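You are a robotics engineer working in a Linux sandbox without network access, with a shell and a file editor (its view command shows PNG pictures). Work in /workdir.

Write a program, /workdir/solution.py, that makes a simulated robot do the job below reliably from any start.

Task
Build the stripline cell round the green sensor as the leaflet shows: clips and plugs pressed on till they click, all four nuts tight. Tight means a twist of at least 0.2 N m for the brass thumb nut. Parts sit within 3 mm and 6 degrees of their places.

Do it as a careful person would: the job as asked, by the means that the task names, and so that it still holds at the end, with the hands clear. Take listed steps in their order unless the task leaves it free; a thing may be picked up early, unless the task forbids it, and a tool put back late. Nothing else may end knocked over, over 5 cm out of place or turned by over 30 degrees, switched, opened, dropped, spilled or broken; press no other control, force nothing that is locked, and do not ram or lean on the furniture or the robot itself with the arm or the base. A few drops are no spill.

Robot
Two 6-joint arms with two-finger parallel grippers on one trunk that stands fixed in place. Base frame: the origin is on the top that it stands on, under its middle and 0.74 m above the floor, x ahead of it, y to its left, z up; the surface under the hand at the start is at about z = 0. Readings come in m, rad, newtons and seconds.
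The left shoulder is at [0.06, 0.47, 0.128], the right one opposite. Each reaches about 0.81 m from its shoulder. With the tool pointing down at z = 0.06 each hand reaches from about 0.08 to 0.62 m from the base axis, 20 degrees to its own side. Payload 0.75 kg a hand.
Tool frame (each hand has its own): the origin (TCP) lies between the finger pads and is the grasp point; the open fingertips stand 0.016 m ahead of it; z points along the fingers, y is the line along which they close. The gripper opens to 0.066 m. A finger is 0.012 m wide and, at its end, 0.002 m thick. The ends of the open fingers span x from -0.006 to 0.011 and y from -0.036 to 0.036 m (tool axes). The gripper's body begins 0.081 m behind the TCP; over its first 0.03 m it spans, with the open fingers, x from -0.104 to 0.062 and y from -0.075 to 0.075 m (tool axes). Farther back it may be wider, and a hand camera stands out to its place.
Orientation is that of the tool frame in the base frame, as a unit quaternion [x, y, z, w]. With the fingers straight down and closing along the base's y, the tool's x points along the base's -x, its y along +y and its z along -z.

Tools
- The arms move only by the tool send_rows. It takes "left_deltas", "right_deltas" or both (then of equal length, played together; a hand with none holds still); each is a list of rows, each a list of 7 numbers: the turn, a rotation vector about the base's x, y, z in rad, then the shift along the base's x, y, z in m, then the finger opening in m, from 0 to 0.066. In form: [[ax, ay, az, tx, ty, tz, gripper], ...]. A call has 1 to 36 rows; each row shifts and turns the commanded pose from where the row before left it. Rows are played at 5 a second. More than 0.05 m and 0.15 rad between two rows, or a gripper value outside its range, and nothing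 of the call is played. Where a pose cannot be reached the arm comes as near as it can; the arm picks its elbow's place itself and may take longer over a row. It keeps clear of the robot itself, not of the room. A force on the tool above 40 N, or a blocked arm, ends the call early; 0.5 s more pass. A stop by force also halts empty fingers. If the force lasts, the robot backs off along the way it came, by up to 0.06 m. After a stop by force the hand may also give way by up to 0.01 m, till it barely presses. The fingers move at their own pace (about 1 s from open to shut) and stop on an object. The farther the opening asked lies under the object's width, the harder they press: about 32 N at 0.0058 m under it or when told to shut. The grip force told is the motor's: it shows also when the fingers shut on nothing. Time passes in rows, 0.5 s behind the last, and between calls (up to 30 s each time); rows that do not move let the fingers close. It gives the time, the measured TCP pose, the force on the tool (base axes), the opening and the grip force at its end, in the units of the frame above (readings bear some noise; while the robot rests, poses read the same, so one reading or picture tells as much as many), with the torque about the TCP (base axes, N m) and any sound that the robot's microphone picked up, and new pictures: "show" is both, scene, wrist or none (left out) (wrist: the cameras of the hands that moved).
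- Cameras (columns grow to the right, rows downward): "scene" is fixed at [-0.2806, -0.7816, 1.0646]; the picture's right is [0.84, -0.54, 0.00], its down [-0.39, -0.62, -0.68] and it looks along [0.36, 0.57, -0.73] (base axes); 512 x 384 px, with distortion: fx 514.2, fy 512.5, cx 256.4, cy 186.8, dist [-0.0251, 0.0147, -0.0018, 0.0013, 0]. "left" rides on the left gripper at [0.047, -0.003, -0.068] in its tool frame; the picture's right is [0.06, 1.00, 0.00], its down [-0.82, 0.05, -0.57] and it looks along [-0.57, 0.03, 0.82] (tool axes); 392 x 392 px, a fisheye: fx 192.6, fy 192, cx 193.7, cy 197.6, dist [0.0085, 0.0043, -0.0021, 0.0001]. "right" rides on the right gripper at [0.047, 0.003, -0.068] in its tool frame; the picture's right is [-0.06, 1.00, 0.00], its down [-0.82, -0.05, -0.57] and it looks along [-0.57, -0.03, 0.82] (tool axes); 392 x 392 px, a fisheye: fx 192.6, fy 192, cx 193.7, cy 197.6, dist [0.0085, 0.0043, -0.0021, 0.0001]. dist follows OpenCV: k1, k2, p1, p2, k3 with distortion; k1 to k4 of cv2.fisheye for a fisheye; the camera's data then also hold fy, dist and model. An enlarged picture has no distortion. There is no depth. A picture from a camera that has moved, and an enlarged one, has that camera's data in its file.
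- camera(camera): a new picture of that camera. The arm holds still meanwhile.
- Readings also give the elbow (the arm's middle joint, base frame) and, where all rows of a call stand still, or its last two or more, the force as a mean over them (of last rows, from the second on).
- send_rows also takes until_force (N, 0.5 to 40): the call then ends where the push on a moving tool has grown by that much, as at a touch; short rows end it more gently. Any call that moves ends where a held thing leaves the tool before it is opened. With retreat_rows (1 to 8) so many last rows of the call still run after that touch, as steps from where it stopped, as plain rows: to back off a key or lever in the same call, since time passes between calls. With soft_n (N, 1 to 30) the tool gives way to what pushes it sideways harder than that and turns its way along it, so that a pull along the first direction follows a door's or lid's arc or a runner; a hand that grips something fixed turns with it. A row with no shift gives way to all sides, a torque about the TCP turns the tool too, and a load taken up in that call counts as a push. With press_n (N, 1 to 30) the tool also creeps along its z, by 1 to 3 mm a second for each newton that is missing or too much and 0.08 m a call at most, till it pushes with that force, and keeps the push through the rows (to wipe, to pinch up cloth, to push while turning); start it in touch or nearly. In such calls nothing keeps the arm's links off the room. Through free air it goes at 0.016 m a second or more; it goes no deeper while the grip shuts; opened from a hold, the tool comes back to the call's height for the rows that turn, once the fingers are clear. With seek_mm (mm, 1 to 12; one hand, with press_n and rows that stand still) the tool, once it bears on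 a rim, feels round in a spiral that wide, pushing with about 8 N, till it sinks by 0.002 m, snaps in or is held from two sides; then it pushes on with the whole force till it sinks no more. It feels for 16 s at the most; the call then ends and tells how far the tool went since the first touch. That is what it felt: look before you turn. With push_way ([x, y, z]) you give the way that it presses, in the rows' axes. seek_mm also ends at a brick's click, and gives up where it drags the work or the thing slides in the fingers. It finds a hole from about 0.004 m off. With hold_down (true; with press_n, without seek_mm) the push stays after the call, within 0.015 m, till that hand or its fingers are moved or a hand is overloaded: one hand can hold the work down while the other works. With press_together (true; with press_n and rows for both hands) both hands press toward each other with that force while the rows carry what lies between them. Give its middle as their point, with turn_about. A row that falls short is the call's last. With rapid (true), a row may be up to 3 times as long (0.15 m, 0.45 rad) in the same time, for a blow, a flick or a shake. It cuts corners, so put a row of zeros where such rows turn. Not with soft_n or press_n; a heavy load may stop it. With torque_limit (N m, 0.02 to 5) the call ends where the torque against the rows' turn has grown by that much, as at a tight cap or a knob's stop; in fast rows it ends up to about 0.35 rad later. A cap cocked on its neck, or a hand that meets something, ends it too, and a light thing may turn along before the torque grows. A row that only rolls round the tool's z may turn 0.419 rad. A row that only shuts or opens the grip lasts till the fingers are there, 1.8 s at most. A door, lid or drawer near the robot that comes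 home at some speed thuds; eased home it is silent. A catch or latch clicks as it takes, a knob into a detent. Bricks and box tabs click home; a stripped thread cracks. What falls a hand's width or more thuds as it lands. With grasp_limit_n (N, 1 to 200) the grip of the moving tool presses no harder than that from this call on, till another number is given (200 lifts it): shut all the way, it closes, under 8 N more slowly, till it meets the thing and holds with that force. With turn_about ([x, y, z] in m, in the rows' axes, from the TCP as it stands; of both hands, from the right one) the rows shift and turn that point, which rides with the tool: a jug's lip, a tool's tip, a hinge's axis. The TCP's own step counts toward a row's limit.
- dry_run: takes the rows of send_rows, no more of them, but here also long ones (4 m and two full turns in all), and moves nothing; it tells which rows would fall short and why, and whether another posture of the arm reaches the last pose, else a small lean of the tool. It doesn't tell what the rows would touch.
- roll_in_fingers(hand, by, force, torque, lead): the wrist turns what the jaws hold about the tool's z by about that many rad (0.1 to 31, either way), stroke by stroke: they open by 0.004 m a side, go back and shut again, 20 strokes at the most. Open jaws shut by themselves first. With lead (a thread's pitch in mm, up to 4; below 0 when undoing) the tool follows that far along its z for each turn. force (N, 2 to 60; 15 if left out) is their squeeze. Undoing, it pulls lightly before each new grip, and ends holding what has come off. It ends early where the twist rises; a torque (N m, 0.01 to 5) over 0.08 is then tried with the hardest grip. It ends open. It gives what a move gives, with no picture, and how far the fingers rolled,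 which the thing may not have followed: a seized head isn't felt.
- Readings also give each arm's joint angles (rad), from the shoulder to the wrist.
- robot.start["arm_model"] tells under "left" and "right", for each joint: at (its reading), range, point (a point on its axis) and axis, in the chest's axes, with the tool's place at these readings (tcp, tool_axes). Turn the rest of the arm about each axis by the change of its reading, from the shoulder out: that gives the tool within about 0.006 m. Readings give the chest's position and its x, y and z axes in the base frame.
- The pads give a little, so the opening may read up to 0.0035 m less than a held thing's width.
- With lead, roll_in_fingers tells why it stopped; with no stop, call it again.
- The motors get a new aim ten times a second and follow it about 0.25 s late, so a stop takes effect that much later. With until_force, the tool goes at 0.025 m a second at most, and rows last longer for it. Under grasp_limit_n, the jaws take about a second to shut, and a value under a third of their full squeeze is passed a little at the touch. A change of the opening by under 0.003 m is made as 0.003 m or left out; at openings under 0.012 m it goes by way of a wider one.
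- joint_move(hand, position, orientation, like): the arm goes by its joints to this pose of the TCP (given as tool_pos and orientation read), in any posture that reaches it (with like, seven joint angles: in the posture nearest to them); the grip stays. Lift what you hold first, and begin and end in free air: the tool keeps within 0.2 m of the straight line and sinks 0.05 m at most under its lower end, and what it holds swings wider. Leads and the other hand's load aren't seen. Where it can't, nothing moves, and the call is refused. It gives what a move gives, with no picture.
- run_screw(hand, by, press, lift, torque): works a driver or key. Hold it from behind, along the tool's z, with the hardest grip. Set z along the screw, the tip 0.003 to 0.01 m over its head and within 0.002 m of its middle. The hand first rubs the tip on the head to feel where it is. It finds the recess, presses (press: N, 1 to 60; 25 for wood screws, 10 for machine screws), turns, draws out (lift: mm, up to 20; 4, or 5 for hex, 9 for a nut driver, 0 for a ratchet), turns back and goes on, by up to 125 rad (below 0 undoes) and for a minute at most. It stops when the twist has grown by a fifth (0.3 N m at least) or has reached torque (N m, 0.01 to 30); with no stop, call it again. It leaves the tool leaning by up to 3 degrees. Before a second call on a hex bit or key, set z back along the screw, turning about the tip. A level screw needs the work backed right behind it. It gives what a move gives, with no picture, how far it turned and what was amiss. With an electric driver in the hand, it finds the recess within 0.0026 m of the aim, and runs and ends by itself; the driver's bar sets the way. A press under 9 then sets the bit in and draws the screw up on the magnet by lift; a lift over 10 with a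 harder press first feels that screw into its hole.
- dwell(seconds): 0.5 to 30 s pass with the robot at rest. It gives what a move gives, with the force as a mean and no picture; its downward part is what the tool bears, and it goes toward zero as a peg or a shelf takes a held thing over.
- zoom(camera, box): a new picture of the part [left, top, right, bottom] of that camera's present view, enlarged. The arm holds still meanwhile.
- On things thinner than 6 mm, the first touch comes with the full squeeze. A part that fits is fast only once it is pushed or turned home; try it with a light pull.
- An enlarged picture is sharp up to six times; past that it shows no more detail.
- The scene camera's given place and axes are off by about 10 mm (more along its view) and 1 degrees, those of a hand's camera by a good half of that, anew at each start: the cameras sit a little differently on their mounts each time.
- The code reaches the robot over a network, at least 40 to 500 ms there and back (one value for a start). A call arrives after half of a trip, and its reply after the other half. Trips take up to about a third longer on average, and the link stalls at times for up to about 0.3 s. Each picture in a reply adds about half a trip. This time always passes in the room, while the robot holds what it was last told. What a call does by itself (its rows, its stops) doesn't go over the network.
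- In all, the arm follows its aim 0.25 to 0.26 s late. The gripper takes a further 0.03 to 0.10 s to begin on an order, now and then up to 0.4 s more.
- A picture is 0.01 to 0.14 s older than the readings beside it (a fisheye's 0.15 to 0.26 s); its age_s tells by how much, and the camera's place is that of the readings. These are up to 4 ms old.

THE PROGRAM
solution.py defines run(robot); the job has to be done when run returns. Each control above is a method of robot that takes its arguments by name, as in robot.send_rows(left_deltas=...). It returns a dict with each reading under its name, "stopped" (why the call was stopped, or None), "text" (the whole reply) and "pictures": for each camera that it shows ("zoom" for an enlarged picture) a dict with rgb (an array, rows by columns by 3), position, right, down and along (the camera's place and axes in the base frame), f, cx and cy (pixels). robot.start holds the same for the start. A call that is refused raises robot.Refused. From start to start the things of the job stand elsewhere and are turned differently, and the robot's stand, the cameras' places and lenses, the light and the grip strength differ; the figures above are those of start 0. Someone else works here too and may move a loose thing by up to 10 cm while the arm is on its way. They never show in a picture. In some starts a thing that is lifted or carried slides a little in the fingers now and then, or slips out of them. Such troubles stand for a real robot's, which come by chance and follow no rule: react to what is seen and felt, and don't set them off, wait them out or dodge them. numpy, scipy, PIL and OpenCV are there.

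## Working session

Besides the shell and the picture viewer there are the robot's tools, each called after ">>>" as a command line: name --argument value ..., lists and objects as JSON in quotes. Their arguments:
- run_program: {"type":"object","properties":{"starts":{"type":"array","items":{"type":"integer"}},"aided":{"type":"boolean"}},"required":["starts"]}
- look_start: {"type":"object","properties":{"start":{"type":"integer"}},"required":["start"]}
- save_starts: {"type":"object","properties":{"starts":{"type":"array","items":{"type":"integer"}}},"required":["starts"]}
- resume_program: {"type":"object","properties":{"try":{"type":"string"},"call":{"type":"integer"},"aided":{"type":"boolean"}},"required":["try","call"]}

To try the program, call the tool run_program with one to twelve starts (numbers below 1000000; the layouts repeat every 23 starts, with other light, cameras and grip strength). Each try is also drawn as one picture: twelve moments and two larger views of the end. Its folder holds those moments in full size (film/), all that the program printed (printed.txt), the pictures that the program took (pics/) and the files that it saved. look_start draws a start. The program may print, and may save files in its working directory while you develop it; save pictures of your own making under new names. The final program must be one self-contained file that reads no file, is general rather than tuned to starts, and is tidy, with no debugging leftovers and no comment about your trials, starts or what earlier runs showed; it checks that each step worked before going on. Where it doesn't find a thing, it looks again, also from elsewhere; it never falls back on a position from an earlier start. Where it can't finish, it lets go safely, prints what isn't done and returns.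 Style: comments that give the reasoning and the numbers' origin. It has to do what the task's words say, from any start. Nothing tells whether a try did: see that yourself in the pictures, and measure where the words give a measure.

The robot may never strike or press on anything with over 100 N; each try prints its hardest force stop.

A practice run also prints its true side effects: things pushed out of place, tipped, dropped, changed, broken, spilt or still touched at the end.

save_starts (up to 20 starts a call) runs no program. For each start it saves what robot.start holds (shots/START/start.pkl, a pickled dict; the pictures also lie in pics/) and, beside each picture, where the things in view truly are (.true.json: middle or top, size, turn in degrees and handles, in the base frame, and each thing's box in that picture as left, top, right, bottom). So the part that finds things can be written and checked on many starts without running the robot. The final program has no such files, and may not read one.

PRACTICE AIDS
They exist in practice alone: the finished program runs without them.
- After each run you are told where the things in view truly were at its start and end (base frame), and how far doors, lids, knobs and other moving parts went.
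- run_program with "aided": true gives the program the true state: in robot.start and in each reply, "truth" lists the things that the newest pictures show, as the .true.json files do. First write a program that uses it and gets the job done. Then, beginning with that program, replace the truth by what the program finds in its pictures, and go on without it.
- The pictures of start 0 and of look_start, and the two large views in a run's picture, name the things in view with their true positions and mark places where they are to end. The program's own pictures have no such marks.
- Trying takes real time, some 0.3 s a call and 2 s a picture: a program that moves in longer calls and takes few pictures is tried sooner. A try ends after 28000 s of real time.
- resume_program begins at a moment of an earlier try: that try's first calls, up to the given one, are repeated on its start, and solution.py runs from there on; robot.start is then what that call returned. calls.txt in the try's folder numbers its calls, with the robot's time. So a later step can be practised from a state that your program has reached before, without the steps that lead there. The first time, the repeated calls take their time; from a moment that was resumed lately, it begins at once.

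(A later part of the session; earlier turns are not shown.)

```bash
cd /workdir && cat src/90_run.py
```

```text
class Builder(Fitter):
    """The leaflet's steps, each tried anew while there is hope."""

    def __init__(self, robot):
        super().__init__(robot)
        self.troubles = (Trouble, robot.Refused)
        self.done = []

    def persist(self, step, *arguments, tries=5):
        """Do a step; after a trouble, get the hands free of the work and begin it again."""
        for attempt in range(tries):
            try:
                return step(*arguments)
            except self.troubles as trouble:
                print(f"Trouble: {trouble}")
                self.recover()
                if attempt == tries - 1:
                    raise

    def recover(self):
        for arm in self.arms:
            if arm in self.parked:
                continue
            with contextlib.suppress(*self.troubles):
                arm.bear(0)
                if arm.held and not arm.feels(arm.held.kind):
                    arm.held, self.last_spot = None, arm.pose[:3, 3]
                if not arm.held and arm.grip < arm.width - 2 * MM:      # shut on something that it isn't to carry
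                    arm.set_grip(min(arm.width + 0.01, OPEN))
                if arm.pose[2, 3] < 0.16:
                    self.lift(arm)

    def fetch(self, kind, aside):
        """Take up a part of this kind; gives the plan for it."""
        def replan(part):
            return self.plan(part, aside)
        if not self.bench.lying(kind):
            self.hunt(kind, self.last_spot)
        parts = self.bench.lying(kind)
        plan = cheapest(map(replan, parts))
        if not plan:                                     # a wrong find or a stale map: only a new look can tell
            self.last_spot = parts[0].middle
            self.bench.replace(parts[0], None)
            raise Trouble(f"the {kind.name} lies where it can't be taken")
        plan = self.approach(plan, replan)
        self.take(plan)
        return plan

    def move(self, kind, aside=False):
        """Bring a part of this kind a stage on; gives it if it is then on its seat."""
        arm = next((arm for arm in self.arms if arm.held), None)
        plan = self.plan(arm.held, aside, arm) if arm else self.fetch(kind, aside)
        if not plan:
            raise Trouble(f"the {kind.name} can't be put anywhere as it is held")
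        arm, clicks = plan.arm, self.clicks
        if plan.direct:
            seat = self.on_plate(plan.goal)
            self.insert(arm, seat)
            part = Part(kind, shifted(self.plate.pose @ seat, Z * kind.proud))
        else:
            self.set_down(arm, plan.goal)
            part = Part(kind, plan.goal)
        part.clicks = clicks
        self.bench.loose.append(part)
        self.let_go(arm, opening_for(kind))
        if plan.direct:
            self.check_seat(arm, part)
            return part

    def check_seat(self, arm, part):
        """Count the part as built in if a look shows it where it was put."""
        seen = self.examine(arm, part)
        self.bench.replace(part, None)
        self.bench.built.append(part)

    def fit(self, kind):
        """Put one part of this kind on its seat, by way of the bench where no hand can do it in one go."""
        for _ in range(4):
            part = self.move(kind)
            if part:
                return part
        raise Trouble(f"no way was found to bring the {kind.name} to its seat")

    def uncover_strip(self):
        """The roof may have slid onto the strip, and may hide it."""
        roofs, strips = self.bench.lying(ROOF), self.bench.lying(STRIP)
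        under = Relief.of(roofs)
        if not strips or any(under.top(apply(strip.pose, STRIP.points), 2 * MM).any() for strip in strips):
            self.move(ROOF, aside=True)

    def build(self):
        self.persist(self.take_stock, tries=2)
        for kind in STEPS:
            if kind is STRIP:
                self.persist(self.uncover_strip)
            for count in range(len(kind.seats)):
                self.persist(self.fill, kind, count + 1, tries=8)
            if kind is NUT:
                self.tighten_nuts()
            self.done.append(kind)

    def fill(self, kind, count):
        """See to it that this many parts of a kind are on their seats, and have clicked where they should."""
        while len(self.bench.on_seats(kind)) < count:
            self.fit(kind)
        part = self.bench.on_seats(kind)[-1]
        if kind in (CLIP, *PLUGS) and self.clicks == part.clicks:
            self.press_home(part)

    def tighten_nuts(self):
        """Go round the nuts till each has been found tight after the last one that gave."""
        def visit(index):
            self.fill(NUT, len(NUT.seats))
            nut = self.bench.on_seats(NUT)[index]
            before = nut.turned
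            self.screw(nut)
            nut.pose = flat(*nut.at[:2], PLATE_TOP + NUT.seats[0][2, 3])
            return nut, nut.turned - before

        tight = 0
        for index in list(range(len(NUT.seats))) * 5:
            nut, gave = self.persist(visit, index)
            tight = tight + 1 if gave < 1 else 1
            if nut.turned < RUN_DOWN - 5:                # blocked nearly 1 mm early or more: the roof hangs on a stud
                for other in self.bench.on_seats(NUT):
                    if other.turned:
                        self.persist(self.loosen, other)
                self.persist(self.shake_roof, *self.bench.on_seats(ROOF))
                tight = 0
            if tight == len(NUT.seats):
                return
        raise Trouble("the nuts keep coming loose")

    def clear_off(self):
        """Put down what is still held, and take the hands away."""
        for arm in self.arms:
            with contextlib.suppress(*self.troubles):
                if arm.held:
                    self.persist(self.move, arm.held.kind, True, tries=2)
            with contextlib.suppress(*self.troubles):
                self.persist(self.park, arm, tries=2)


def run(robot):
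    builder = Builder(robot)
    try:
        builder.build()
        print("The cell is built.")
    except builder.troubles:
        print("Not done:", ", ".join(kind.name for kind in STEPS if kind not in builder.done))
    builder.clear_off()
```

```bash
cd /workdir && cat src/60_arm.py src/85_job.py
```

```text
# ---------------------------------------------------------------------------------------------
# Moving an arm and looking with it

OPEN = 0.066
CHEST = np.array([0, 0, 0.128])


class Trouble(Exception):
    """A step went wrong in a way that a new look and a new try may put right."""


def pointing(yaw, lean=np.zeros(3)):
    """Tool axes with the fingers down, turned about the vertical, then by the rotation vector `lean`."""
    return turn(lean) @ about(Z, yaw) @ about(Y, np.pi)


class Arm:
    # Friction lets each joint rest this far to either side of its command (measured by small reversals).
    PLAY = np.array([4, 12, 7, 2, 1.5, 4]) * 0.001
    SAG = np.array([0, 0.04, 0.03, 0, 0.02, 0])         # rad that a joint hangs below its command, for each metre of lever
    STIFFNESS = np.array([43, 265, 227, 78, 37, 10])    # N m for each rad between a joint and its command

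    def __init__(self, robot, side):
        self.robot, self.side = robot, side
        self.sign = 1 if side == "left" else -1
        self.chain = Chain(robot.start["arm_model"][side], CHEST)
        self.bent = Bent(self.chain)
        self.trim = frame()                              # what the last look found the model to be off by, here
        self.grip = OPEN
        self.held = None                                 # the part in the fingers, with its pose in the tool frame
        self.shunned = []                                # tool poses at which something went wrong
        self.clicks = 0
        self.note(robot.start)
        self.aim = self.q - self.sag(self.q)             # the robot's command, in joint angles
        self.pull = self.q                               # where that would bring the joints, but for friction or a touch
        first = Picture(robot.start["pictures"][side])
        self.told_mount = inverse(self.chain.pose(self.q)) @ told_pose(robot.start["pictures"][side])
        self.mount = fit_mount(first, self.told_mount, self.width)
        hue = first.hue[first.shows(first.grid)]         # most of what is both blue and lit is the bench top
        self.table_hue = np.median(hue[(hue[:, 1] - hue[:, 0] > 0.25) & (hue[:, 2] > 3.9)], 0)

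    def note(self, reply):
        def read(name):
            return reply[f"{self.side}_{name}"]
        tool = frame(Rotation.from_quat(read("orientation")).as_matrix(), read("tool_pos"))
        self.q = self.chain.refine(np.array(read("joint angles"))[JOINTS], 0.0005, tool)      # read to 1 mrad
        self.width, self.force = read("gripper_width"), np.array(read("wrist_force"))
        self.twist = -(read("wrist_torque") @ tool[:3, 2])      # against a turn about the tool's z
        self.clicks += bool(re.search("heard:.*(snap|click)", reply["text"]))
        return reply

    @property
    def pose(self):
        return self.trim @ self.bent.pose(self.q)

    def load(self, tool):
        """What the fingers hold, as it stands with the tool at this pose."""
        return [self.held.moved(tool @ self.held.pose)] if self.held else []

    def sag(self, q):
        return self.SAG * self.chain.levers(q)

    def solve(self, T):
        return self.bent.solve(inverse(self.trim) @ T)

    def room(self, q):
        """How far a posture is from what the arm can't or mustn't do (rad; below 0: beyond)."""
        room = self.chain.room(q)
        if self.side == "left":
            # A shelf stands just beside this arm's foot. When the upper arm, 0.3 m long and 0.04 m thick,
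            # leans back, it has to stay over that foot.
            outward = (0.02 - 0.3 * np.sin(q[..., 1])) * np.sin(q[..., 0])
            room = np.minimum(room, (0.065 - outward) / 0.1)
        return room

    def link_points(self, q):
        """Points along the middle of the forearm and the wrist."""
        elbow, wrist, tool = self.chain.links(q)
        palm = tool[..., :3, 3] - 0.14 * tool[..., :3, 2]
        return np.stack([elbow + s * (wrist - elbow) for s in np.linspace(0, 1, 9)] + [(wrist + palm) / 2, palm], -2)

    def send(self, rows, **options):
        rows = [[*map(float, np.r_[row[3:], row[:3]]), float(self.grip)] for row in rows]
        reply = self.note(self.robot.send_rows(**{f"{self.side}_deltas": rows}, **options))
        if reply["stopped"]:                             # the robot then takes its measured pose for the command
            self.aim, self.pull = self.q, self.q + self.sag(self.q)
        return reply

    def command(self, joints, rest, touching):
        """Pull the joints toward these angles, a row for each, and let `rest` more rows pass.

        In free air, a joint that ends farther than its play from there only shows an error of the model.
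        When `touching` something, that distance is pressure, and the next move has to give it back.
        """
        aims = self.aim + (joints - self.pull) - (self.sag(joints) - self.sag(self.pull))
        poses, rows = self.chain.pose(np.vstack([self.aim, aims])), []
        for row in list(gap(poses[1:], poses[:-1])) + [np.zeros(6)] * rest:
            pieces = int(max(norm(row[:3]) / 0.048, norm(row[3:]) / 0.145)) + 1
            rows += [row / pieces] * pieces
        for i in range(0, len(rows), 36):
            stopped = self.send(rows[i:i + 36])["stopped"]
            if stopped:
                raise Trouble(f"the {self.side} arm stopped: {stopped}")
        self.aim, self.pull = aims[-1], joints[-1] if touching else self.within_play(joints[-1])

    def within_play(self, q):
        return np.clip(q, self.q - self.PLAY, self.q + self.PLAY)

    @property
    def wrist(self):
        """How far the last joint is turned about the tool's z."""
        return self.q[5] * self.chain.senses[5]

    def roll(self, angle, **options):
        """Turn the last joint alone, about the tool's z; gives False if a stop cut that short."""
        axis = self.chain.pose(self.aim)[:3, 2]
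        n = int(abs(angle) / 0.41) + 1
        if self.send([np.r_[0, 0, 0, axis * angle / n]] * n, **options)["stopped"]:
            return False
        step = np.eye(6)[5] * self.chain.senses[5] * angle
        self.aim, self.pull = self.aim + step, self.pull + step
        return True

    def settle_aim(self):
        """Command the pose outright that the rows are reckoned to have led to; a stop leaves that in doubt."""
        T = self.chain.pose(self.aim)
        self.note(self.robot.joint_move(hand=self.side, position=T[:3, 3].tolist(), like=np.insert(self.aim, 2, 0).tolist(),
                                        orientation=Rotation.from_matrix(T[:3, :3]).as_quat().tolist()))
        self.pull = self.within_play(self.aim + self.sag(self.q))

    def follow(self, path, rest=1, touching=False):
        """Pass through these joint angles, and take up the play of each joint that turns back."""
        lag, ahead, commands = self.within_play(self.pull) - self.q, self.q, []
        for q in path:
            moves = np.abs(q - ahead) > 0.0006           # about the readings' own error
            lag = np.where(moves, self.PLAY * np.sign(q - ahead), lag)
            ahead = np.where(moves, q, ahead)
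            commands.append(q + lag)
        self.command(np.array(commands), rest, touching)

    def bear(self, force, slide=np.zeros(3)):
        """Push straight down with this force (N) on what the tool touches, and slide on it; with none, just ease off.

        A command that merely lies deeper would also push sideways, by a fifth of the force or more. So each
        joint is set off by just what its own share of the load takes, with 0.4 for the sliding friction.
        """
        _, J = derivative(lambda q: self.chain.pose(q)[:3, 3], self.q)
        offset = force * (0.4 * unit(slide) - Z) @ J / self.STIFFNESS + self.solve(shifted(self.pose, slide)) - self.solve(self.pose)
        goal = self.q + offset + np.clip(offset, -self.PLAY, self.PLAY)
        rows = 2 + int(force / 6 + norm(slide) / MM)
        self.command(np.linspace(self.pull, goal, rows + 1)[1:], 2 if force else 0, True)

    def line(self, T, step=0.02, touching=False):
        """Go straight to T, by `step` a row; gives how far the tool ends above T."""
        start = self.pose
        way = gap(T, start)
        n = int(np.ceil(max(norm(way[:3]) / step, norm(way[3:]) / 0.1, 1)))
        self.follow(self.solve(nudged(start, np.outer(np.arange(1, n + 1) / n, way))), 1, touching)
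        return self.pose[2, 3] - T[2, 3]

    def reach(self, T, aside, upright, step=0.01):
        """Go to T, and correct till the tool is this near to it. Any move scatters by about 0.8 mm each way."""
        for _ in range(3):
            if abs(self.line(T, step)) < upright and norm((T - self.pose)[:2, 3]) < aside:
                break

    def set_grip(self, opening):
        self.grip = opening
        self.send([np.zeros(6)])

    def feels(self, kind):
        """Whether the shut fingers are as far apart as this kind is wide; their pads give by about 1.3 mm."""
        return abs(self.width + 1.3 * MM - kind.width) < 3.5 * MM

    def joint_path(self, corners):
        """Joint angles along straight stretches between the corners, in rows of 35 mm and 0.11 rad at most."""
        path = []
        for a, b in zip(corners, corners[1:]):
            fine = np.linspace(a, b, 9)
            poses = self.chain.pose(fine)
            steps = gap(poses[1:], poses[:-1])
            n = 8 * max(norm(steps[:, :3], axis=1).max() / 0.035, norm(steps[:, 3:], axis=1).max() / 0.11)
            path += list(np.linspace(a, b, int(n) + 2)[1:])

    def view(self, data):
        """The joints creep a little after a move; the camera's place tells where they have got to."""
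        self.q = self.chain.refine(self.q, 0.01, told_pose(data) @ inverse(self.told_mount))
        return View(data, self)

    def look(self):
        return self.view(self.robot.camera(camera=self.side)["pictures"][self.side])

    def zoom(self, view, points):
        """An enlarged picture of the region round these points."""
        uv = view.project(points)
        middle = (uv.min(0) + uv.max(0)) / 2
        half = np.clip(0.5 * np.ptp(uv, axis=0).max() + 4, 33, 120)   # more than six times shows nothing new
        middle = np.clip(middle, half, view.size - half)
        region = [int(round(v)) for v in np.r_[middle - half, middle + half]]
        return self.view(self.robot.zoom(camera=self.side, box=region)["pictures"]["zoom"])

    def gaze(self, target, distance, R):
        """The tool pose with axes R that has the target well in view, above the fingers in the picture."""
        eye = target - distance * (R @ unit([-0.15, 0, 1]))
        return frame(R, eye - R @ self.mount[:3, 3])


# ---------------------------------------------------------------------------------------------
# The job

class Worker:
    """Both arms at the bench: getting about and looking."""
    PLATE_SPOTS = np.array([(x, y, 0) for y in (0.03, 0.1, -0.04) for x in (0, -0.08, 0.08)])      # to look for it at

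    def __init__(self, robot):
        self.robot = robot
        self.arms = [Arm(robot, side) for side in ("left", "right")]
        self.plate = Body(PLATE, flat(0.25, 0, PLATE_TOP))      # straight ahead, until it has been seen
        self.calibration = Calibration(self.arms, self.plate)
        self.bench = Bench(self.plate)
        self.parked = set()

    @property
    def clicks(self):
        return sum(arm.clicks for arm in self.arms)

    def travel(self, arm, goal, but=(), rest=1):
        """Bring the tool to `goal` through free air, with the other arm out of the way."""
        for other in self.arms:
            if other is not arm:
                self.park(other)
        self.parked.discard(arm)
        self.go(arm, goal, but, rest)

    def go(self, arm, goal, but=(), rest=1):
        load = apply(arm.held.pose, arm.held.kind.points) if arm.held else np.zeros((0, 3))
        arm.trim = frame()
        path = route(arm, goal, self.bench.relief(but), load)
        if path is None:
            raise Trouble(f"no free way for the {arm.side} arm")
        arm.follow(path, rest)
        if norm(gap(goal, arm.pose) / np.repeat([0.03, 0.25], 3)) > 1:
            arm.shunned.append(goal)
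            raise Trouble(f"the {arm.side} arm can't get where it was sent")

    def park(self, arm):
        if arm not in self.parked:
            self.go(arm, frame(pointing(0), [0.38, arm.sign * 0.44, 0.24]), rest=0)
            self.parked.add(arm)

    def look_from(self, arm, tool):
        """A view from this tool pose, or None if the arm can't get there."""
        if arm.room(arm.solve(tool)) < 0:
            return None
        try:
            self.travel(arm, tool)
        except Trouble:
            return None
        return arm.look()

    def calibrate(self, arm):
        """Learn the arm's errors, and the plate's place, from views of the plate in five unlike postures."""
        def sight(spot, distance, yaw, lean):
            axes = pointing(arm.sign * yaw * DEG, np.array([arm.sign * lean[0], lean[1], 0]) * DEG)
            view = self.look_from(arm, arm.gaze(apply(self.plate.pose, spot * [1, arm.sign, 1]), distance, axes))
            found = view and sight_plate(view, [self.plate], [])
            if found:
                views.append((view, inverse(self.plate.pose) @ found[0] @ inverse(view.mount)))
                self.calibration.add(arm, view.q, *found)
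                self.calibration.solve(free_plate=True)
                self.bench.set_easel(self.plate.pose @ flat(0.29, 0, -PLATE_TOP))
            return found
        views = []
        if not any(sight(spot, 0.28, 0, (0, 0)) for spot in self.PLATE_SPOTS):
            raise Trouble("the base plate is nowhere to be seen")
        for y, yaw, lean in ((0.02, -50, (-20, 0)), (0.03, 60, (-10, 15)), (0.05, 0, (-10, -25)), (0.05, -110, (0, 0))):
            sight(np.array([0, y, 0]), 0.22, yaw, lean)
        return views

    def find_plate(self, arm):
        """Look for the plate from high above, in case it has been pushed far."""
        for spot in apply(self.plate.pose, self.PLATE_SPOTS * [1, arm.sign, 1]):
            view = self.look_from(arm, arm.gaze(spot, 0.3, pointing(0)))
            found = view and sight_plate(view, self.bench.cell, arm.load(view.tool))
            if found:
                return self.bench.move_plate(view.camera @ inverse(found[0]) @ self.plate.pose)

    def follow_plate(self, arm, view):
        """The plate stands loose, and work on it may push it by some millimetres: fit its place to this view."""
        fits, prior = [], certainty(8 * MM, 8 * MM, 0.7 * MM, 0.002, 0.002, 0.04)
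        for reach in (3, 8, 24):
            trial = copy.copy(view)
            fits.append((fit_camera(trial, self.bench.cell, arm.load(view.tool), prior, reach)[1], trial.camera))
        trust, camera = max(fits, key=lambda fit: fit[0])
        self.trusts = [fit[0] for fit in fits]
        if trust < 0.4:
            self.find_plate(arm)
            raise Trouble("the base plate is not where it was")
        self.bench.move_plate(view.camera @ inverse(camera) @ self.plate.pose)

    def get_bearings(self):
        """Find the plate and the easel; gives the views that this took."""
        views = []
        for view, tool in [pair for arm in self.arms[::-1] for pair in self.calibrate(arm)]:
            view.tool = self.plate.pose @ tool
            views.append(view)
        foot = find_leaflet(views, self.plate)
        if foot is None:
            raise Trouble("the easel is not to be seen, so it could not be kept clear of")
        self.bench.set_easel(foot)
        return views

    def survey(self, yaw=0):
        """Views of the whole bench, from near the easel to behind the arms' feet."""
        front, views = self.bench.easel[0].at[0], []
        for arm in sorted(self.arms, key=lambda arm: arm in self.parked):
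            for x, y, z, lean in ((0.2, 0.1, 0.21, 25), (0.15, 0.2, 0.2, 20), (0.3, 0.3, 0.22, 0),
                                  (front - 0.15, 0.12, 0.21, -5), (front - 0.11, 0.3, 0.2, 0)):
                views.append(self.look_from(arm, frame(pointing(arm.sign * yaw, Y * lean * DEG), [x, arm.sign * y, z])))
        return [view for view in views if view]

    def look_round(self, spot):
        """Three views of the bench round this spot."""
        arm, views = self.arms[bool(spot[1] < 0)], []
        inward = unit((arm.chain.shoulder - spot) * [1, 1, 0])
        for side, lean in ((0, 0), (70, 20), (-70, 20), (0, 25), (180, 20), (30, 35), (-30, 35)):
            if len(views) < 3:
                axes = pointing(0, np.cross(Z, about(Z, side * DEG) @ inward) * lean * DEG)
                views += filter(None, [self.look_from(arm, arm.gaze(spot * [1, 1, 0], 0.25, axes))])
        return views

    def take_stock(self):
        """Find the parts, and map what else lies on the bench."""
        views = self.get_bearings() + self.survey()
        # Large parts first, as their edges look like small ones. Grey ones are taken to stand until none is left.
        for kind in (ROOF, STRIP, HOLDER, SENSOR, BLUE_PLUG, RED_PLUG, NUT, PILLAR, INSULATOR, CLIP):
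            self.bench.search(views, kind, kind.rests[:1] if kind.colour == GREY else kind.rests)
        self.bench.map_floor(views)

    def hunt(self, kind, spot):
        """Look for a part of this kind: round the spot where it may have got to, then all over from two sides."""
        bench = self.bench
        for look in (lambda: self.look_round(spot), self.survey, lambda: self.survey(70 * DEG)):
            views = look()
            for supports in ((), bench.supports()):
                bench.search(views, kind, kind.rests, supports, 2)
                if bench.lying(kind):
                    return bench.map_floor(views)
        bench.phantoms.clear()                           # perhaps it was the close look that erred
        raise Trouble(f"no {kind.name} is to be seen")
```

```bash
cd /workdir && cat src/35_parts.py src/70_find.py && cat dev/spies.py dev/m2.py dev/head.py dev/mk.py
```

```text
# ---------------------------------------------------------------------------------------------
# The kit and the hand. Their measures (in mm) were taken from enlarged pictures.

def rod(colour, radius, z0, z1, x=0, y=0, bevel=0, **options):
    return Round(colour, *np.array([radius, z0, z1, x, y]) * MM, bevel=bevel * MM, **options)


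def block(colour, xs, ys, zs, bevel=0, **options):
    return box(colour, *np.r_[sorted(xs), sorted(ys), sorted(zs)] * MM, bevel=bevel * MM, **options)


def hole(radius, z, x=0, y=0):
    """The mouth of a hole: a dark disc just off the face that it is in."""
    z += 0.05 if z > 0 else -0.05
    return rod("black", radius, z, z, x, y)


def surface(solids, step):
    """Points all over the solids, about `step` apart."""
    points = []
    for solid in solids:
        for triangle in solid.corners[ConvexHull(solid.corners).simplices]:
            n = int(2 * np.ptp(triangle, axis=0).max() / step) + 1
            points.append(np.array([(a, b, n - a - b) for a in range(n + 1) for b in range(n + 1 - a)]) / n @ triangle)
    points = np.vstack(points)
    sparse = points[np.unique(points // step, axis=0, return_index=True)[1]]
    return np.vstack([sparse] + [solid.corners for solid in solids])


# The plate's frame has x across the plate, y along it toward the blue jack, and its origin on the top face.
PLATE_TOP = 12 * MM
JACK_Y, PIN_Y, STUD_X, STUD_Y = 140, 90, 56, 52
JACK_H, PIN_H, STUD_H = 12.5, 45, 88
SIGNS = (1, -1)
PINS = [(0, s * PIN_Y) for s in SIGNS]
STUDS = [(u * STUD_X, s * STUD_Y) for s in SIGNS for u in SIGNS]

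PLATE = [block("grey", (-75, 75), (-165, 165), (-8, 0), foot=False)]
PLATE += [rod("grey", 3, 0, STUD_H, x, y, bevel=1.5) for x, y in STUDS]
for s, colour in zip(SIGNS, ("blue", "red")):
    PLATE += [rod(colour, 16, 0.7, 0.7, 0, s * JACK_Y), rod("grey", 9, 0, JACK_H, 0, s * JACK_Y, foot=False),
              hole(4, JACK_H, 0, s * JACK_Y), rod("brass", 3, 0, PIN_H, 0, s * PIN_Y, bevel=1.2),
              block("grey", (-22.3, 22.3), (s * 29.5, s * 32.3), (0, 5), foot=False)]
    PLATE += [block("grey", (u * 19.5, u * 22.3), (s * 12, s * 29.5), (0, 5), foot=False) for u in SIGNS]

UPRIGHT, INVERTED, LYING = np.eye(3), about(Y, np.pi), about(Y, np.pi / 2)


class Kind:
    """A sort of part. Its frame stands on the face that it is seated on, with z up as it is built in.

    The pads close on its `width`, `hold` above that face. `rests` are the ways in which it can lie loose.
    `seats` are its places on the plate. It first meets its pin, stud or socket `entry` above them, and
    goes down freely till it is `proud` above them; from there it has to be pressed or screwed.
    """

    def __init__(self, name, colour, solids, width, hold, rests, seats, entry, proud=0):
        self.name, self.colour, self.solids, self.rests = name, MATERIALS.index(colour), solids, rests
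        self.width, self.hold, self.entry, self.proud = np.array([width, hold, entry, proud]) * MM
        self.seats = [frame(p=np.array(seat) * MM) for seat in seats]
        self.round = isinstance(solids[0], Round)
        self.points = surface([solid for solid in solids if solid.z1 > solid.z0], 8 * MM)
        self.large = np.ptp(solids[0].corners) > 0.15


def tube(radius, length, bore):
    return [rod("grey", radius, 0, length), hole(bore, 0), hole(bore, length)]


def plug(colour, length, y):
    solids = [rod(colour, 8.3, 11, length, bevel=1.5, foot=False), rod("steel", 9.2, 0, 11), rod("steel", 3.1, -8.3, 0)]
    return Kind(f"{colour} plug", colour, solids, 16.6, 20, ANY_WAY, [(0, y, JACK_H)], 8.3, 2)


ANY_WAY = [UPRIGHT, LYING, INVERTED]
STRIP_OUTLINE = np.array([(10, -100), (24, -60), (24, 60), (10, 100), (-10, 100), (-24, 60), (-24, -60), (-10, -100)])
SENSOR = Kind("sensor", "green", [block("green", (-18, 18), (-28, 28), (0, 18), bevel=2)],
              36, 12, [UPRIGHT], [(0, 0, 0)], 5)
INSULATOR = Kind("insulator", "grey", tube(10, 34, 3.25),
                 20, 22, [UPRIGHT, LYING], [(x, y, 0) for x, y in PINS], PIN_H)
STRIP = Kind("strip", "copper", [Slab("copper", STRIP_OUTLINE * MM, 0, 2 * MM)] + [hole(3.4, 2, x, y) for x, y in PINS],
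             48, 1.5, [UPRIGHT], [(0, 0, 34)], PIN_H - 34)
CLIP = Kind("clip", "black", [rod("black", 8, 0, 15, bevel=2), hole(3.1, 0)],
            16, 8.5, ANY_WAY, [(x, y, 36) for x, y in PINS], PIN_H - 36, 1.5)
PILLAR = Kind("pillar", "grey", tube(9, 72, 3.4),
              18, 58, [UPRIGHT, LYING], [(x, y, 0) for x, y in STUDS], STUD_H)
ROOF = Kind("roof", "black", [block("grey", (-70, 70), (-100, 100), (0, 3)),
                              block("black", (-8.5, 8.5), (-24.5, 24.5), (3, 27), bevel=2)]
            + [hole(3.5, 3, x, y) for x, y in STUDS], 17, 14, [UPRIGHT], [(0, 0, 72)], STUD_H - 72)
NUT = Kind("nut", "brass", [rod("brass", 12.75, 6, 17), rod("brass", 8, 0, 6), hole(3.3, 0), hole(3.3, 17)],
           25.5, 11, ANY_WAY, [(x, y, 75) for x, y in STUDS], STUD_H - 75, 6.5)
BLUE_PLUG, RED_PLUG = plug("blue", 40, JACK_Y), plug("red", 30, -JACK_Y)
PLUGS = [BLUE_PLUG, RED_PLUG]
STEPS = [SENSOR, INSULATOR, STRIP, CLIP, PILLAR, ROOF, NUT, *PLUGS]       # the leaflet's order
# This grey block is no part of the cell, but unless it is known it can be taken for pillars on their sides.
HOLDER = Kind("holder", "grey", [block("grey", (-18, 18), (-45, 45), (0, 12))] + [hole(3.7, 12, 0, s * 25) for s in SIGNS],
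              36, 0, [UPRIGHT], [(0, 0, 0)], 0)
PEG = [rod("grey", 3, 0, 28)]                            # what a pillar stands on in its rack

# A finger's corners in the tool frame, with y counted from the tip of its pad: its end, its root and its carriage.
FINGER = [np.array([(-1.5, 0, 16), (6, 0, 16), (8.5, 1.6, 16), (-1.5, 2, 16),
                    (-25.5, 6.7, -50), (-25.5, 26, -45), (21, 26, -45), (21, 6.7, -50), (16.6, 19.8, -25)]) * MM,
          block("black", (-28, 28), (7, 26), (-50, -45)).corners, block("black", (-18, 18), (7, 26), (-81, -45)).corners]
# The rest of the hand: its rail, its motor, and a camera on either side.
PALM = [block("black", *sides) for sides in (((-22, 22), (-72, 72), (-103, -81)), ((-30, 30), (-20, 20), (-135, -100)),
                                             ((-104, -55), (-21, 21), (-140, -100)), ((20, 62), (-8, 8), (-100, -81)),
                                             ((43, 62), (-8, 8), (-88, -66)))]


@functools.lru_cache(None)
def fingers(width):
    """Both fingers at this opening (mm), 0.7 mm thicker all round: no edge that near to them can be trusted."""
    skin = 0.7 * MM * AROUND
    return [Convex("black", ((corners[:, None] + skin).reshape(-1, 3) + Y * width * MM / 2) * [1, s, 1])
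            for corners in FINGER for s in SIGNS]


FINGER_POINTS = surface([Convex("black", FINGER[0])], 5 * MM)
CARRIAGE_POINTS = surface([Convex("black", corners) for corners in FINGER[1:]], 10 * MM)
PALM_POINTS = surface(PALM, 10 * MM)


def hand_points(opening):
    """Points on the fingers, and on the rest of the hand."""
    slim, bulky = (np.vstack([(points + Y * opening / 2) * [1, s, 1] for s in SIGNS])
                   for points in (FINGER_POINTS, CARRIAGE_POINTS))
    return slim, np.vstack([bulky, PALM_POINTS])


# The robot's own fixed parts: the camera mast, whose pole leans back, and the arms' feet.
STAND = [Body([rod("grey", 50, 0, 48), rod("black", 38, 48, 105)], frame()),
         Body([rod("black", 23, z, z + 25) for z in range(0, 400, 25)], frame(about(Y, -20 * DEG), [0, 0, 0.09]))]
STAND += [Body([rod("black", 105, 0, 15), rod("black", 68, 15, 170), block("black", (-200, 0), (-50, 50), (0, 70))],
               flat(0.06, s * 0.47)) for s in SIGNS]

# The leaflet is an A3 sheet that leans back on a wedge; the bench's back wall stands just behind it.
EASEL = [Convex("grey", [(x, y, z) for x, z in ((-0.006, 0), (0.15, 0), (0.135, 0.265)) for y in (-0.213, 0.213)])]
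WALL = [block("grey", (160, 400), (-700, 700), (0, 700))]
LEAFLET_LEAN = frame(about(Y, -62.5 * DEG))


# ---------------------------------------------------------------------------------------------
# Finding the parts

class Part(Body):
    def __init__(self, kind, pose):
        super().__init__(kind.solids, pose)
        self.kind, self.trust = kind, 0.0
        self.clicks = 0                                  # how many had been heard before it was put on
        self.turned = 0.0                                # how far a nut has been screwed on (rad)

    @property
    def bottom(self):
        return self.corners[:, 2].min()

    @property
    def rest(self):
        """The nearest of the ways in which it can lie."""
        return min(self.kind.rests, key=lambda R: abs(R[2, 2] - self.pose[2, 2]))

    def levelled(self):
        """The same, turned about its middle to lie just as it would on a level top."""
        R = swing(self.pose[:3, :3] @ self.rest[2], Z) @ self.pose[:3, :3]
        if self.kind.round and self.rest is LYING:
            R = about(Z, np.arctan2(self.pose[1, 2], self.pose[0, 2])) @ LYING
        elif self.kind.round:
            R = self.rest
        return self.moved(frame(R, self.middle - R @ self.own_middle))

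    def set_on(self, point):
        """The same, with its middle over this point and its bottom at that height."""
        return self.moved(shifted(self.pose, np.r_[point[:2] - self.middle[:2], point[2] - self.bottom]))


def postures(kind, rests, step=15):
    """The part in each of these ways of lying, turned in steps (degrees) where that changes its look."""
    for rest in rests:
        period = step if kind.round and rest is not LYING else 360 if INVERTED is kind.rests[-1] else 180
        for yaw in range(0, period, step):
            yield Part(kind, frame(about(Z, yaw * DEG) @ rest))


def guesses(view, kind, rests, where, unknown, supports, floor):
    """Places in the mask `where` at which the picture has this kind's outline and colours: (score, part), best first."""
    window = max(3, int(0.5 * kind.width * view.f[0] / view.eye[2]))
    coloured = cv2.blur(view.odds[..., kind.colour] * ~unknown, (window, window)) > 0.4
    coloured = cv2.morphologyEx(np.uint8(coloured), cv2.MORPH_CLOSE, np.ones((window | 1,) * 2)) > 0      # over labels and holes
    seeds = view.grid[where & coloured]
    size = 12 * int(view.f[0] / 96)                      # within a tile of 7 degrees, a part looks much the same
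    tiles, found = seeds // size, []
    for tile in np.unique(tiles, axis=0):
        pixels = seeds[(tiles == tile).all(1)]
        centre = pixels.mean(0)
        ray = view.sight(centre)
        (depth,), (ground,), _ = cast(supports, view.eye, ray[None])
        level = view.eye[2] + depth * ray[2] if np.isfinite(depth) else floor
        for part in postures(kind, rests):
            height = level + part.middle[2] - part.bottom
            part = part.set_on(np.r_[view.on_level(centre, height)[:2], level])
            margin = max(1.5, 0.18 * np.ptp(part.own_corners[:, 0]) * view.scale(part.middle))
            tried = pixels[(pixels % max(1, int(min(margin, window) / 2)) == 0).all(1)]
            if len(tried):
                scores = slide(view, part, tried - centre, margin, unknown, ground)
                spot = view.on_level(tried[scores.argmax()], height)
                found.append((scores.max(), part.set_on(np.r_[spot[:2], level])))
    return sorted(found, key=lambda guess: -guess[0])


def witnesses(views, part, others):
    """Up to four views that show the part from near and from unlike sides."""
    chosen = []
    for view in sorted(views, key=lambda view: -view.scale(part.middle)):
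        fresh = all(angle_between(view.eye - part.middle, other.eye - part.middle) > 10 * DEG for other in chosen)
        if fresh and len(chosen) < 4 and view.near(part.middle) and view.clear_of(others, part.corners).mean() > 0.45:
            chosen.append(view)
    return chosen


def colours_agree(views, part, others):
    colour, shown = np.transpose([colour_match(view, part, others) for view in views])
    return colour @ shown / (shown.sum() + 0.05)


def settle(views, part, others, reach):
    """The resting part where it fits the views best; its `trust` tells how well edges and colours agree."""
    tilt = 1.5 * DEG if part.kind.round else 5 * DEG     # the large parts may lie half on something
    prior = certainty([max(reach, 3 * MM)] * 2, 4 * MM if len(views) > 1 else 2 * MM, tilt, tilt, 15 * DEG)
    level = part.levelled()
    part, _, trust = fit_body(views, part, others, prior, reach, shifted(level.pose, Z * max(-level.bottom, 0)))
    part.trust = trust * colours_agree(views, part, others)
    return part


def best_fit(views, leads, others):
    """Of the guesses at one spot, the way of lying that fits the views best."""
    fits = []
    for score, part in leads:
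        fresh = all(part.pose[:3, 2] @ other.pose[:3, 2] < 0.8 for other in fits)
        if fresh and score > 0.75 * leads[0][0] and len(fits) < 5:
            reach = 0.15 * np.ptp(part.own_corners[:, 0])
            fits.append(settle(views, part, others, reach))
            if norm(fits[-1].middle - part.middle) > reach:        # it has come far, and may not be there yet
                fits.append(settle(views, fits.pop(), others, reach))
    return max(fits, key=lambda part: part.trust + 0.02 * (part.rest is UPRIGHT), default=None)


def find_leaflet(views, plate):
    """The middle of the leaflet's lower edge, somewhere behind the plate; None unless its blank border shows."""
    along, across = np.linspace(0.03, 0.27, 9), np.linspace(-0.17, 0.17, 11)
    inner = np.array([(0.004, y, 0) for y in across] + [(x, s * 0.206, 0) for x in along for s in SIGNS])
    outer = np.array([(-0.008, y, 0) for y in across] + [(x, s * 0.218, 0) for x in along for s in SIGNS])
    masks = [view.covered([plate]) for view in views]

    def scores(places):
        poses = np.array([flat(x, y, 0, yaw) @ LEAFLET_LEAN for x, y, yaw in places])
        total = 0
        for view, mask in zip(views, masks):
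            a, b = view.project(apply(poses, inner)), view.project(apply(poses, outer))
            bright = view.at(view.hue, a)[..., 2] - view.table_hue[2] > 0.15
            total += (boundary(view, a, b, GREY) * bright * ~view.at(mask, a) * ~view.at(mask, b)).sum(1)
        return total
    place = np.r_[plate.at[:2] + [0.3, 0], yaw_of(plate.pose)]
    for xs, ys, yaws in ((0.12, 0, 10), (0, 0.12, 0), (0.012, 0.012, 4)):
        steps = [np.arange(-reach, reach + 1e-9, step) for reach, step in ((xs, 0.004), (ys, 0.004), (yaws * DEG, 2 * DEG))]
        places = place + np.array(list(itertools.product(*steps)))
        fits = scores(places)
        place = places[fits.argmax()]
    return flat(place[0], place[1], 0, place[2]) if fits.max() > len(inner) else None
spy(Arm,'send',lambda r,a,*x,**k:tell(r) and 'torque grew' not in tell(r) and say('   ',tell(r)))
def post(r): return 'L' if r.rest is LYING else 'I' if r.rest is INVERTED else 'U'
spy(Fitter,'examine',lambda r,W,a,p:say('  seen',p.kind.name,a.side[0],*((mmdeg(gap(r.pose,p.pose))[:5].round(1),r.trust,post(r),r.bottom/MM) if r else ['NONE'])))
_ch=Fitter.check_hold
def ch(W,a,v):
    h=a.held.pose; _ch(W,a,v); say('  held',mmdeg(gap(a.held.pose,h)).round(1)[[0,1,2,4]],[round(float(f.trust),2) for f in W.fits],'w',a.width/MM)
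Fitter.check_hold=ch
_ta=Fitter.take_aim
def ta(W,a,*x):
    p=W.plate.pose; r=None
    try: r=_ta(W,a,*x); return r
    finally: say('  plate',mmdeg(gap(W.plate.pose,p))[[0,1,5]].round(1),np.array(W.trusts),'trim',mmdeg(gap(a.pose,a.bent.pose(a.q))).round(1),r)
Fitter.take_aim=ta
GOAL=[None]
_ins=Fitter.insert
def ins(W,a,goal):
    GOAL[0]=W,goal
    try: return _ins(W,a,goal)
    finally: GOAL[0]=None
Fitter.insert=ins
def where(a): return mmdeg(gap(a.pose@a.held.pose,GOAL[0][0].plate.pose@GOAL[0][1])).round(1)[:3] if GOAL[0] is not None else ''
spy(Arm,'line',lambda r,a,T,step=0,touching=False:touching and GOAL[0] is not None and say('    at',where(a),a.force))
_bear=Arm.bear
def bear(a,f,*x):
    p=a.pose; _bear(a,f,*x)
    if f and f!=4: say('    bear',f,mmdeg(gap(a.pose,p)).round(1)[:3],where(a),a.force)
Arm.bear=bear
TW=[]
spy(Arm,'roll',lambda r,a,ang,**k:(ang>0 and TW.append(('' if ang<0.1 else '*' if ang<1 else f'[{(a.pose[2,3]-.1075)/MM:.0f}]')+f'{100*a.twist:.0f}'+('' if r else 'STOP'))))
_screw=Fitter.screw
def screw(W,n):
    TW.clear(); t=n.turned
    try: return _screw(W,n)
    finally: say('screw',n.at[:2],t,n.turned,' '.join(TW))
Fitter.screw=screw
spy(Worker,'follow_plate',lambda r,W,a,v:max(W.trusts)<0.52 and say('  weak plate',np.array(W.trusts)))
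_take=Fitter.take
def take(W,p):
    say('take',p.part.kind.name,p.arm.side[0],'direct' if p.direct else f'to {p.goal[:2,3].round(2)}',p.cost,round(lean_of(p.pick)/DEG),round(lean_of(p.goal@p.grip)/DEG),p.part.middle.round(3).tolist()); _take(W,p)
Fitter.take=take
spy(Worker,'take_stock',lambda r,W:say('missing',[(k.name,W.bench.missing(k)) for k in STEPS if W.bench.missing(k)],'weak',[(p.kind.name,round(float(p.trust),2)) for p in W.bench.loose if p.trust<0.5]))
spy(Worker,'hunt',lambda r,W,k,s:say('hunt',k.name,[(p.middle.round(3).tolist(),post(p),round(float(p.trust),2)) for p in W.bench.lying(k)]))
_rec=Builder.recover
def rec(W): say('TROUBLE above'); _rec(W)
Builder.recover=rec
_fit=Builder.fit
def fit(W,k):
    W.bench.tried=[]; checkpoint(W,f'{k.name.split()[0]}{len(k.seats)-len(W.bench.open_seats(k))}'); return _fit(W,k)
Builder.fit=fit
_run=run
def run(robot):
    try: _run(Rec(robot))
    finally: save_log()
def run(robot):
    R=Rec(robot)
    try:
        W=restore(R,'/workdir/runs/037_start1/cp_nuts.pkl')
        W.shake_roof(*W.bench.on_seats(ROOF))
        del STEPS[:6]; type(W).take_stock=lambda s:None
        W.build(); W.clear_off()
    finally: save_log()

# ---- dev harness
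import pickle, time, sys, traceback, os, json, glob
np.set_printoptions(precision=2,suppress=True,linewidth=170)
LOG=[]; BASE=[0]; T0=time.time()
KIND={k.name:k for k in STEPS+[HOLDER]}
NAMES={'green sensor':SENSOR,'white insulator':INSULATOR,'copper strip':STRIP,'contact clip':CLIP,'pillar':PILLAR,'cell roof':ROOF,'brass thumb nut':NUT,'blue attenuator':BLUE_PLUG,'red load':RED_PLUG}
def _pack(r):
    r=dict(r)
    if r.get('pictures'):
        r['pictures']={c:{**p,'rgb':cv2.imencode('.png',p['rgb'],[cv2.IMWRITE_PNG_COMPRESSION,1])[1]} for c,p in r['pictures'].items()}
    return r
class Rec:
    def __init__(s,robot):
        s.r=robot; s.start=robot.start; s.Refused=robot.Refused; LOG.append(('start',{},_pack(robot.start))); s.last=robot.start
    def __getattr__(s,n):
        def f(**k):
            t=time.time()
            try: r=getattr(s.r,n)(**k)
            except s.Refused as e:
                LOG.append((n,k,{'refused':str(e)})); raise
            r['wall']=time.time()-t; LOG.append((n,k,_pack(r)))
            if 't' in r: s.last=r
            return r
        return f
def save_log(): pickle.dump(LOG,open('log.pkl','wb'))
def ncall(): return BASE[0]+len(LOG)-1
def say(*a):
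    print(f'[{ncall()}]',*[np.round(x,2) if isinstance(x,(float,np.floating,np.ndarray)) else x for x in a])
def mmdeg(g): return np.r_[g[:3]/MM,g[3:]/DEG]
class _P(pickle.Pickler):
    def persistent_id(s,o):
        if isinstance(o,Rec): return ('robot',)
        if isinstance(o,Kind): return ('kind',o.name)
        if isinstance(o,type) and o.__name__ in globals() and globals()[o.__name__] is o and o.__module__==Rec.__module__: return ('class',o.__name__)
    def reducer_override(s,o):
        if type(o).__module__==Rec.__module__ and not isinstance(o,type) and hasattr(o,'__dict__') and not callable(o): return (object.__new__,(type(o),),o.__dict__)
        return NotImplemented
def checkpoint(W,name):
    c=W.bench.cached; W.bench.cached=None; tr=W.__dict__.pop('troubles',None)
    with open(f'cp_{name}.pkl','wb') as f: _P(f).dump((ncall(),W))
    W.bench.cached=c; W.troubles=tr; say('CP',name,round(W.robot.last.get('t')),round(time.time()-T0))
def restore(R,path):
    class U(pickle.Unpickler):
        def persistent_load(s,p): return R if p[0]=='robot' else KIND[p[1]] if p[0]=='kind' else globals()[p[1]]
    BASE[0],W=U(open(path,'rb')).load(); W.troubles=(Trouble,R.Refused)
    for a in W.arms:
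        if 'lag' in a.__dict__: a.pull=a.q+a.__dict__.pop('lag')
    for p in W.bench.built+W.bench.loose: p.__dict__.setdefault('turned',0.0); p.__dict__.setdefault('clicks',0)
    return W
def truth_parts(s):
    T={}
    for f in glob.glob(f'/workdir/shots/{s}/pics/*.true.json'):
        for t in json.load(open(f))['things']: T[(t['name'],tuple(t['centre']))]=t
    return list(T.values())
def spy(cls,name,after):
    old=getattr(cls,name)
    def new(s,*a,**k):
        r=old(s,*a,**k); after(r,s,*a,**k); return r
    setattr(cls,name,new)
def tell(r):
    t=r['text'].split('\n'); return ' | '.join(x for x in t if not x.startswith(('left','right','chest','t:','stops so far')))[:400]
import glob,sys
src=''.join(open(f).read() for f in sorted(glob.glob('/workdir/src/*.py')))
if len(sys.argv)>1:
    src+=open('/workdir/dev/head.py').read()+''.join(open(f'/workdir/dev/{n}.py').read() for n in sys.argv[1:])
open('/workdir/solution.py','w').write(src); compile(src,'s','exec'); print(len(src.splitlines()),'lines')
```

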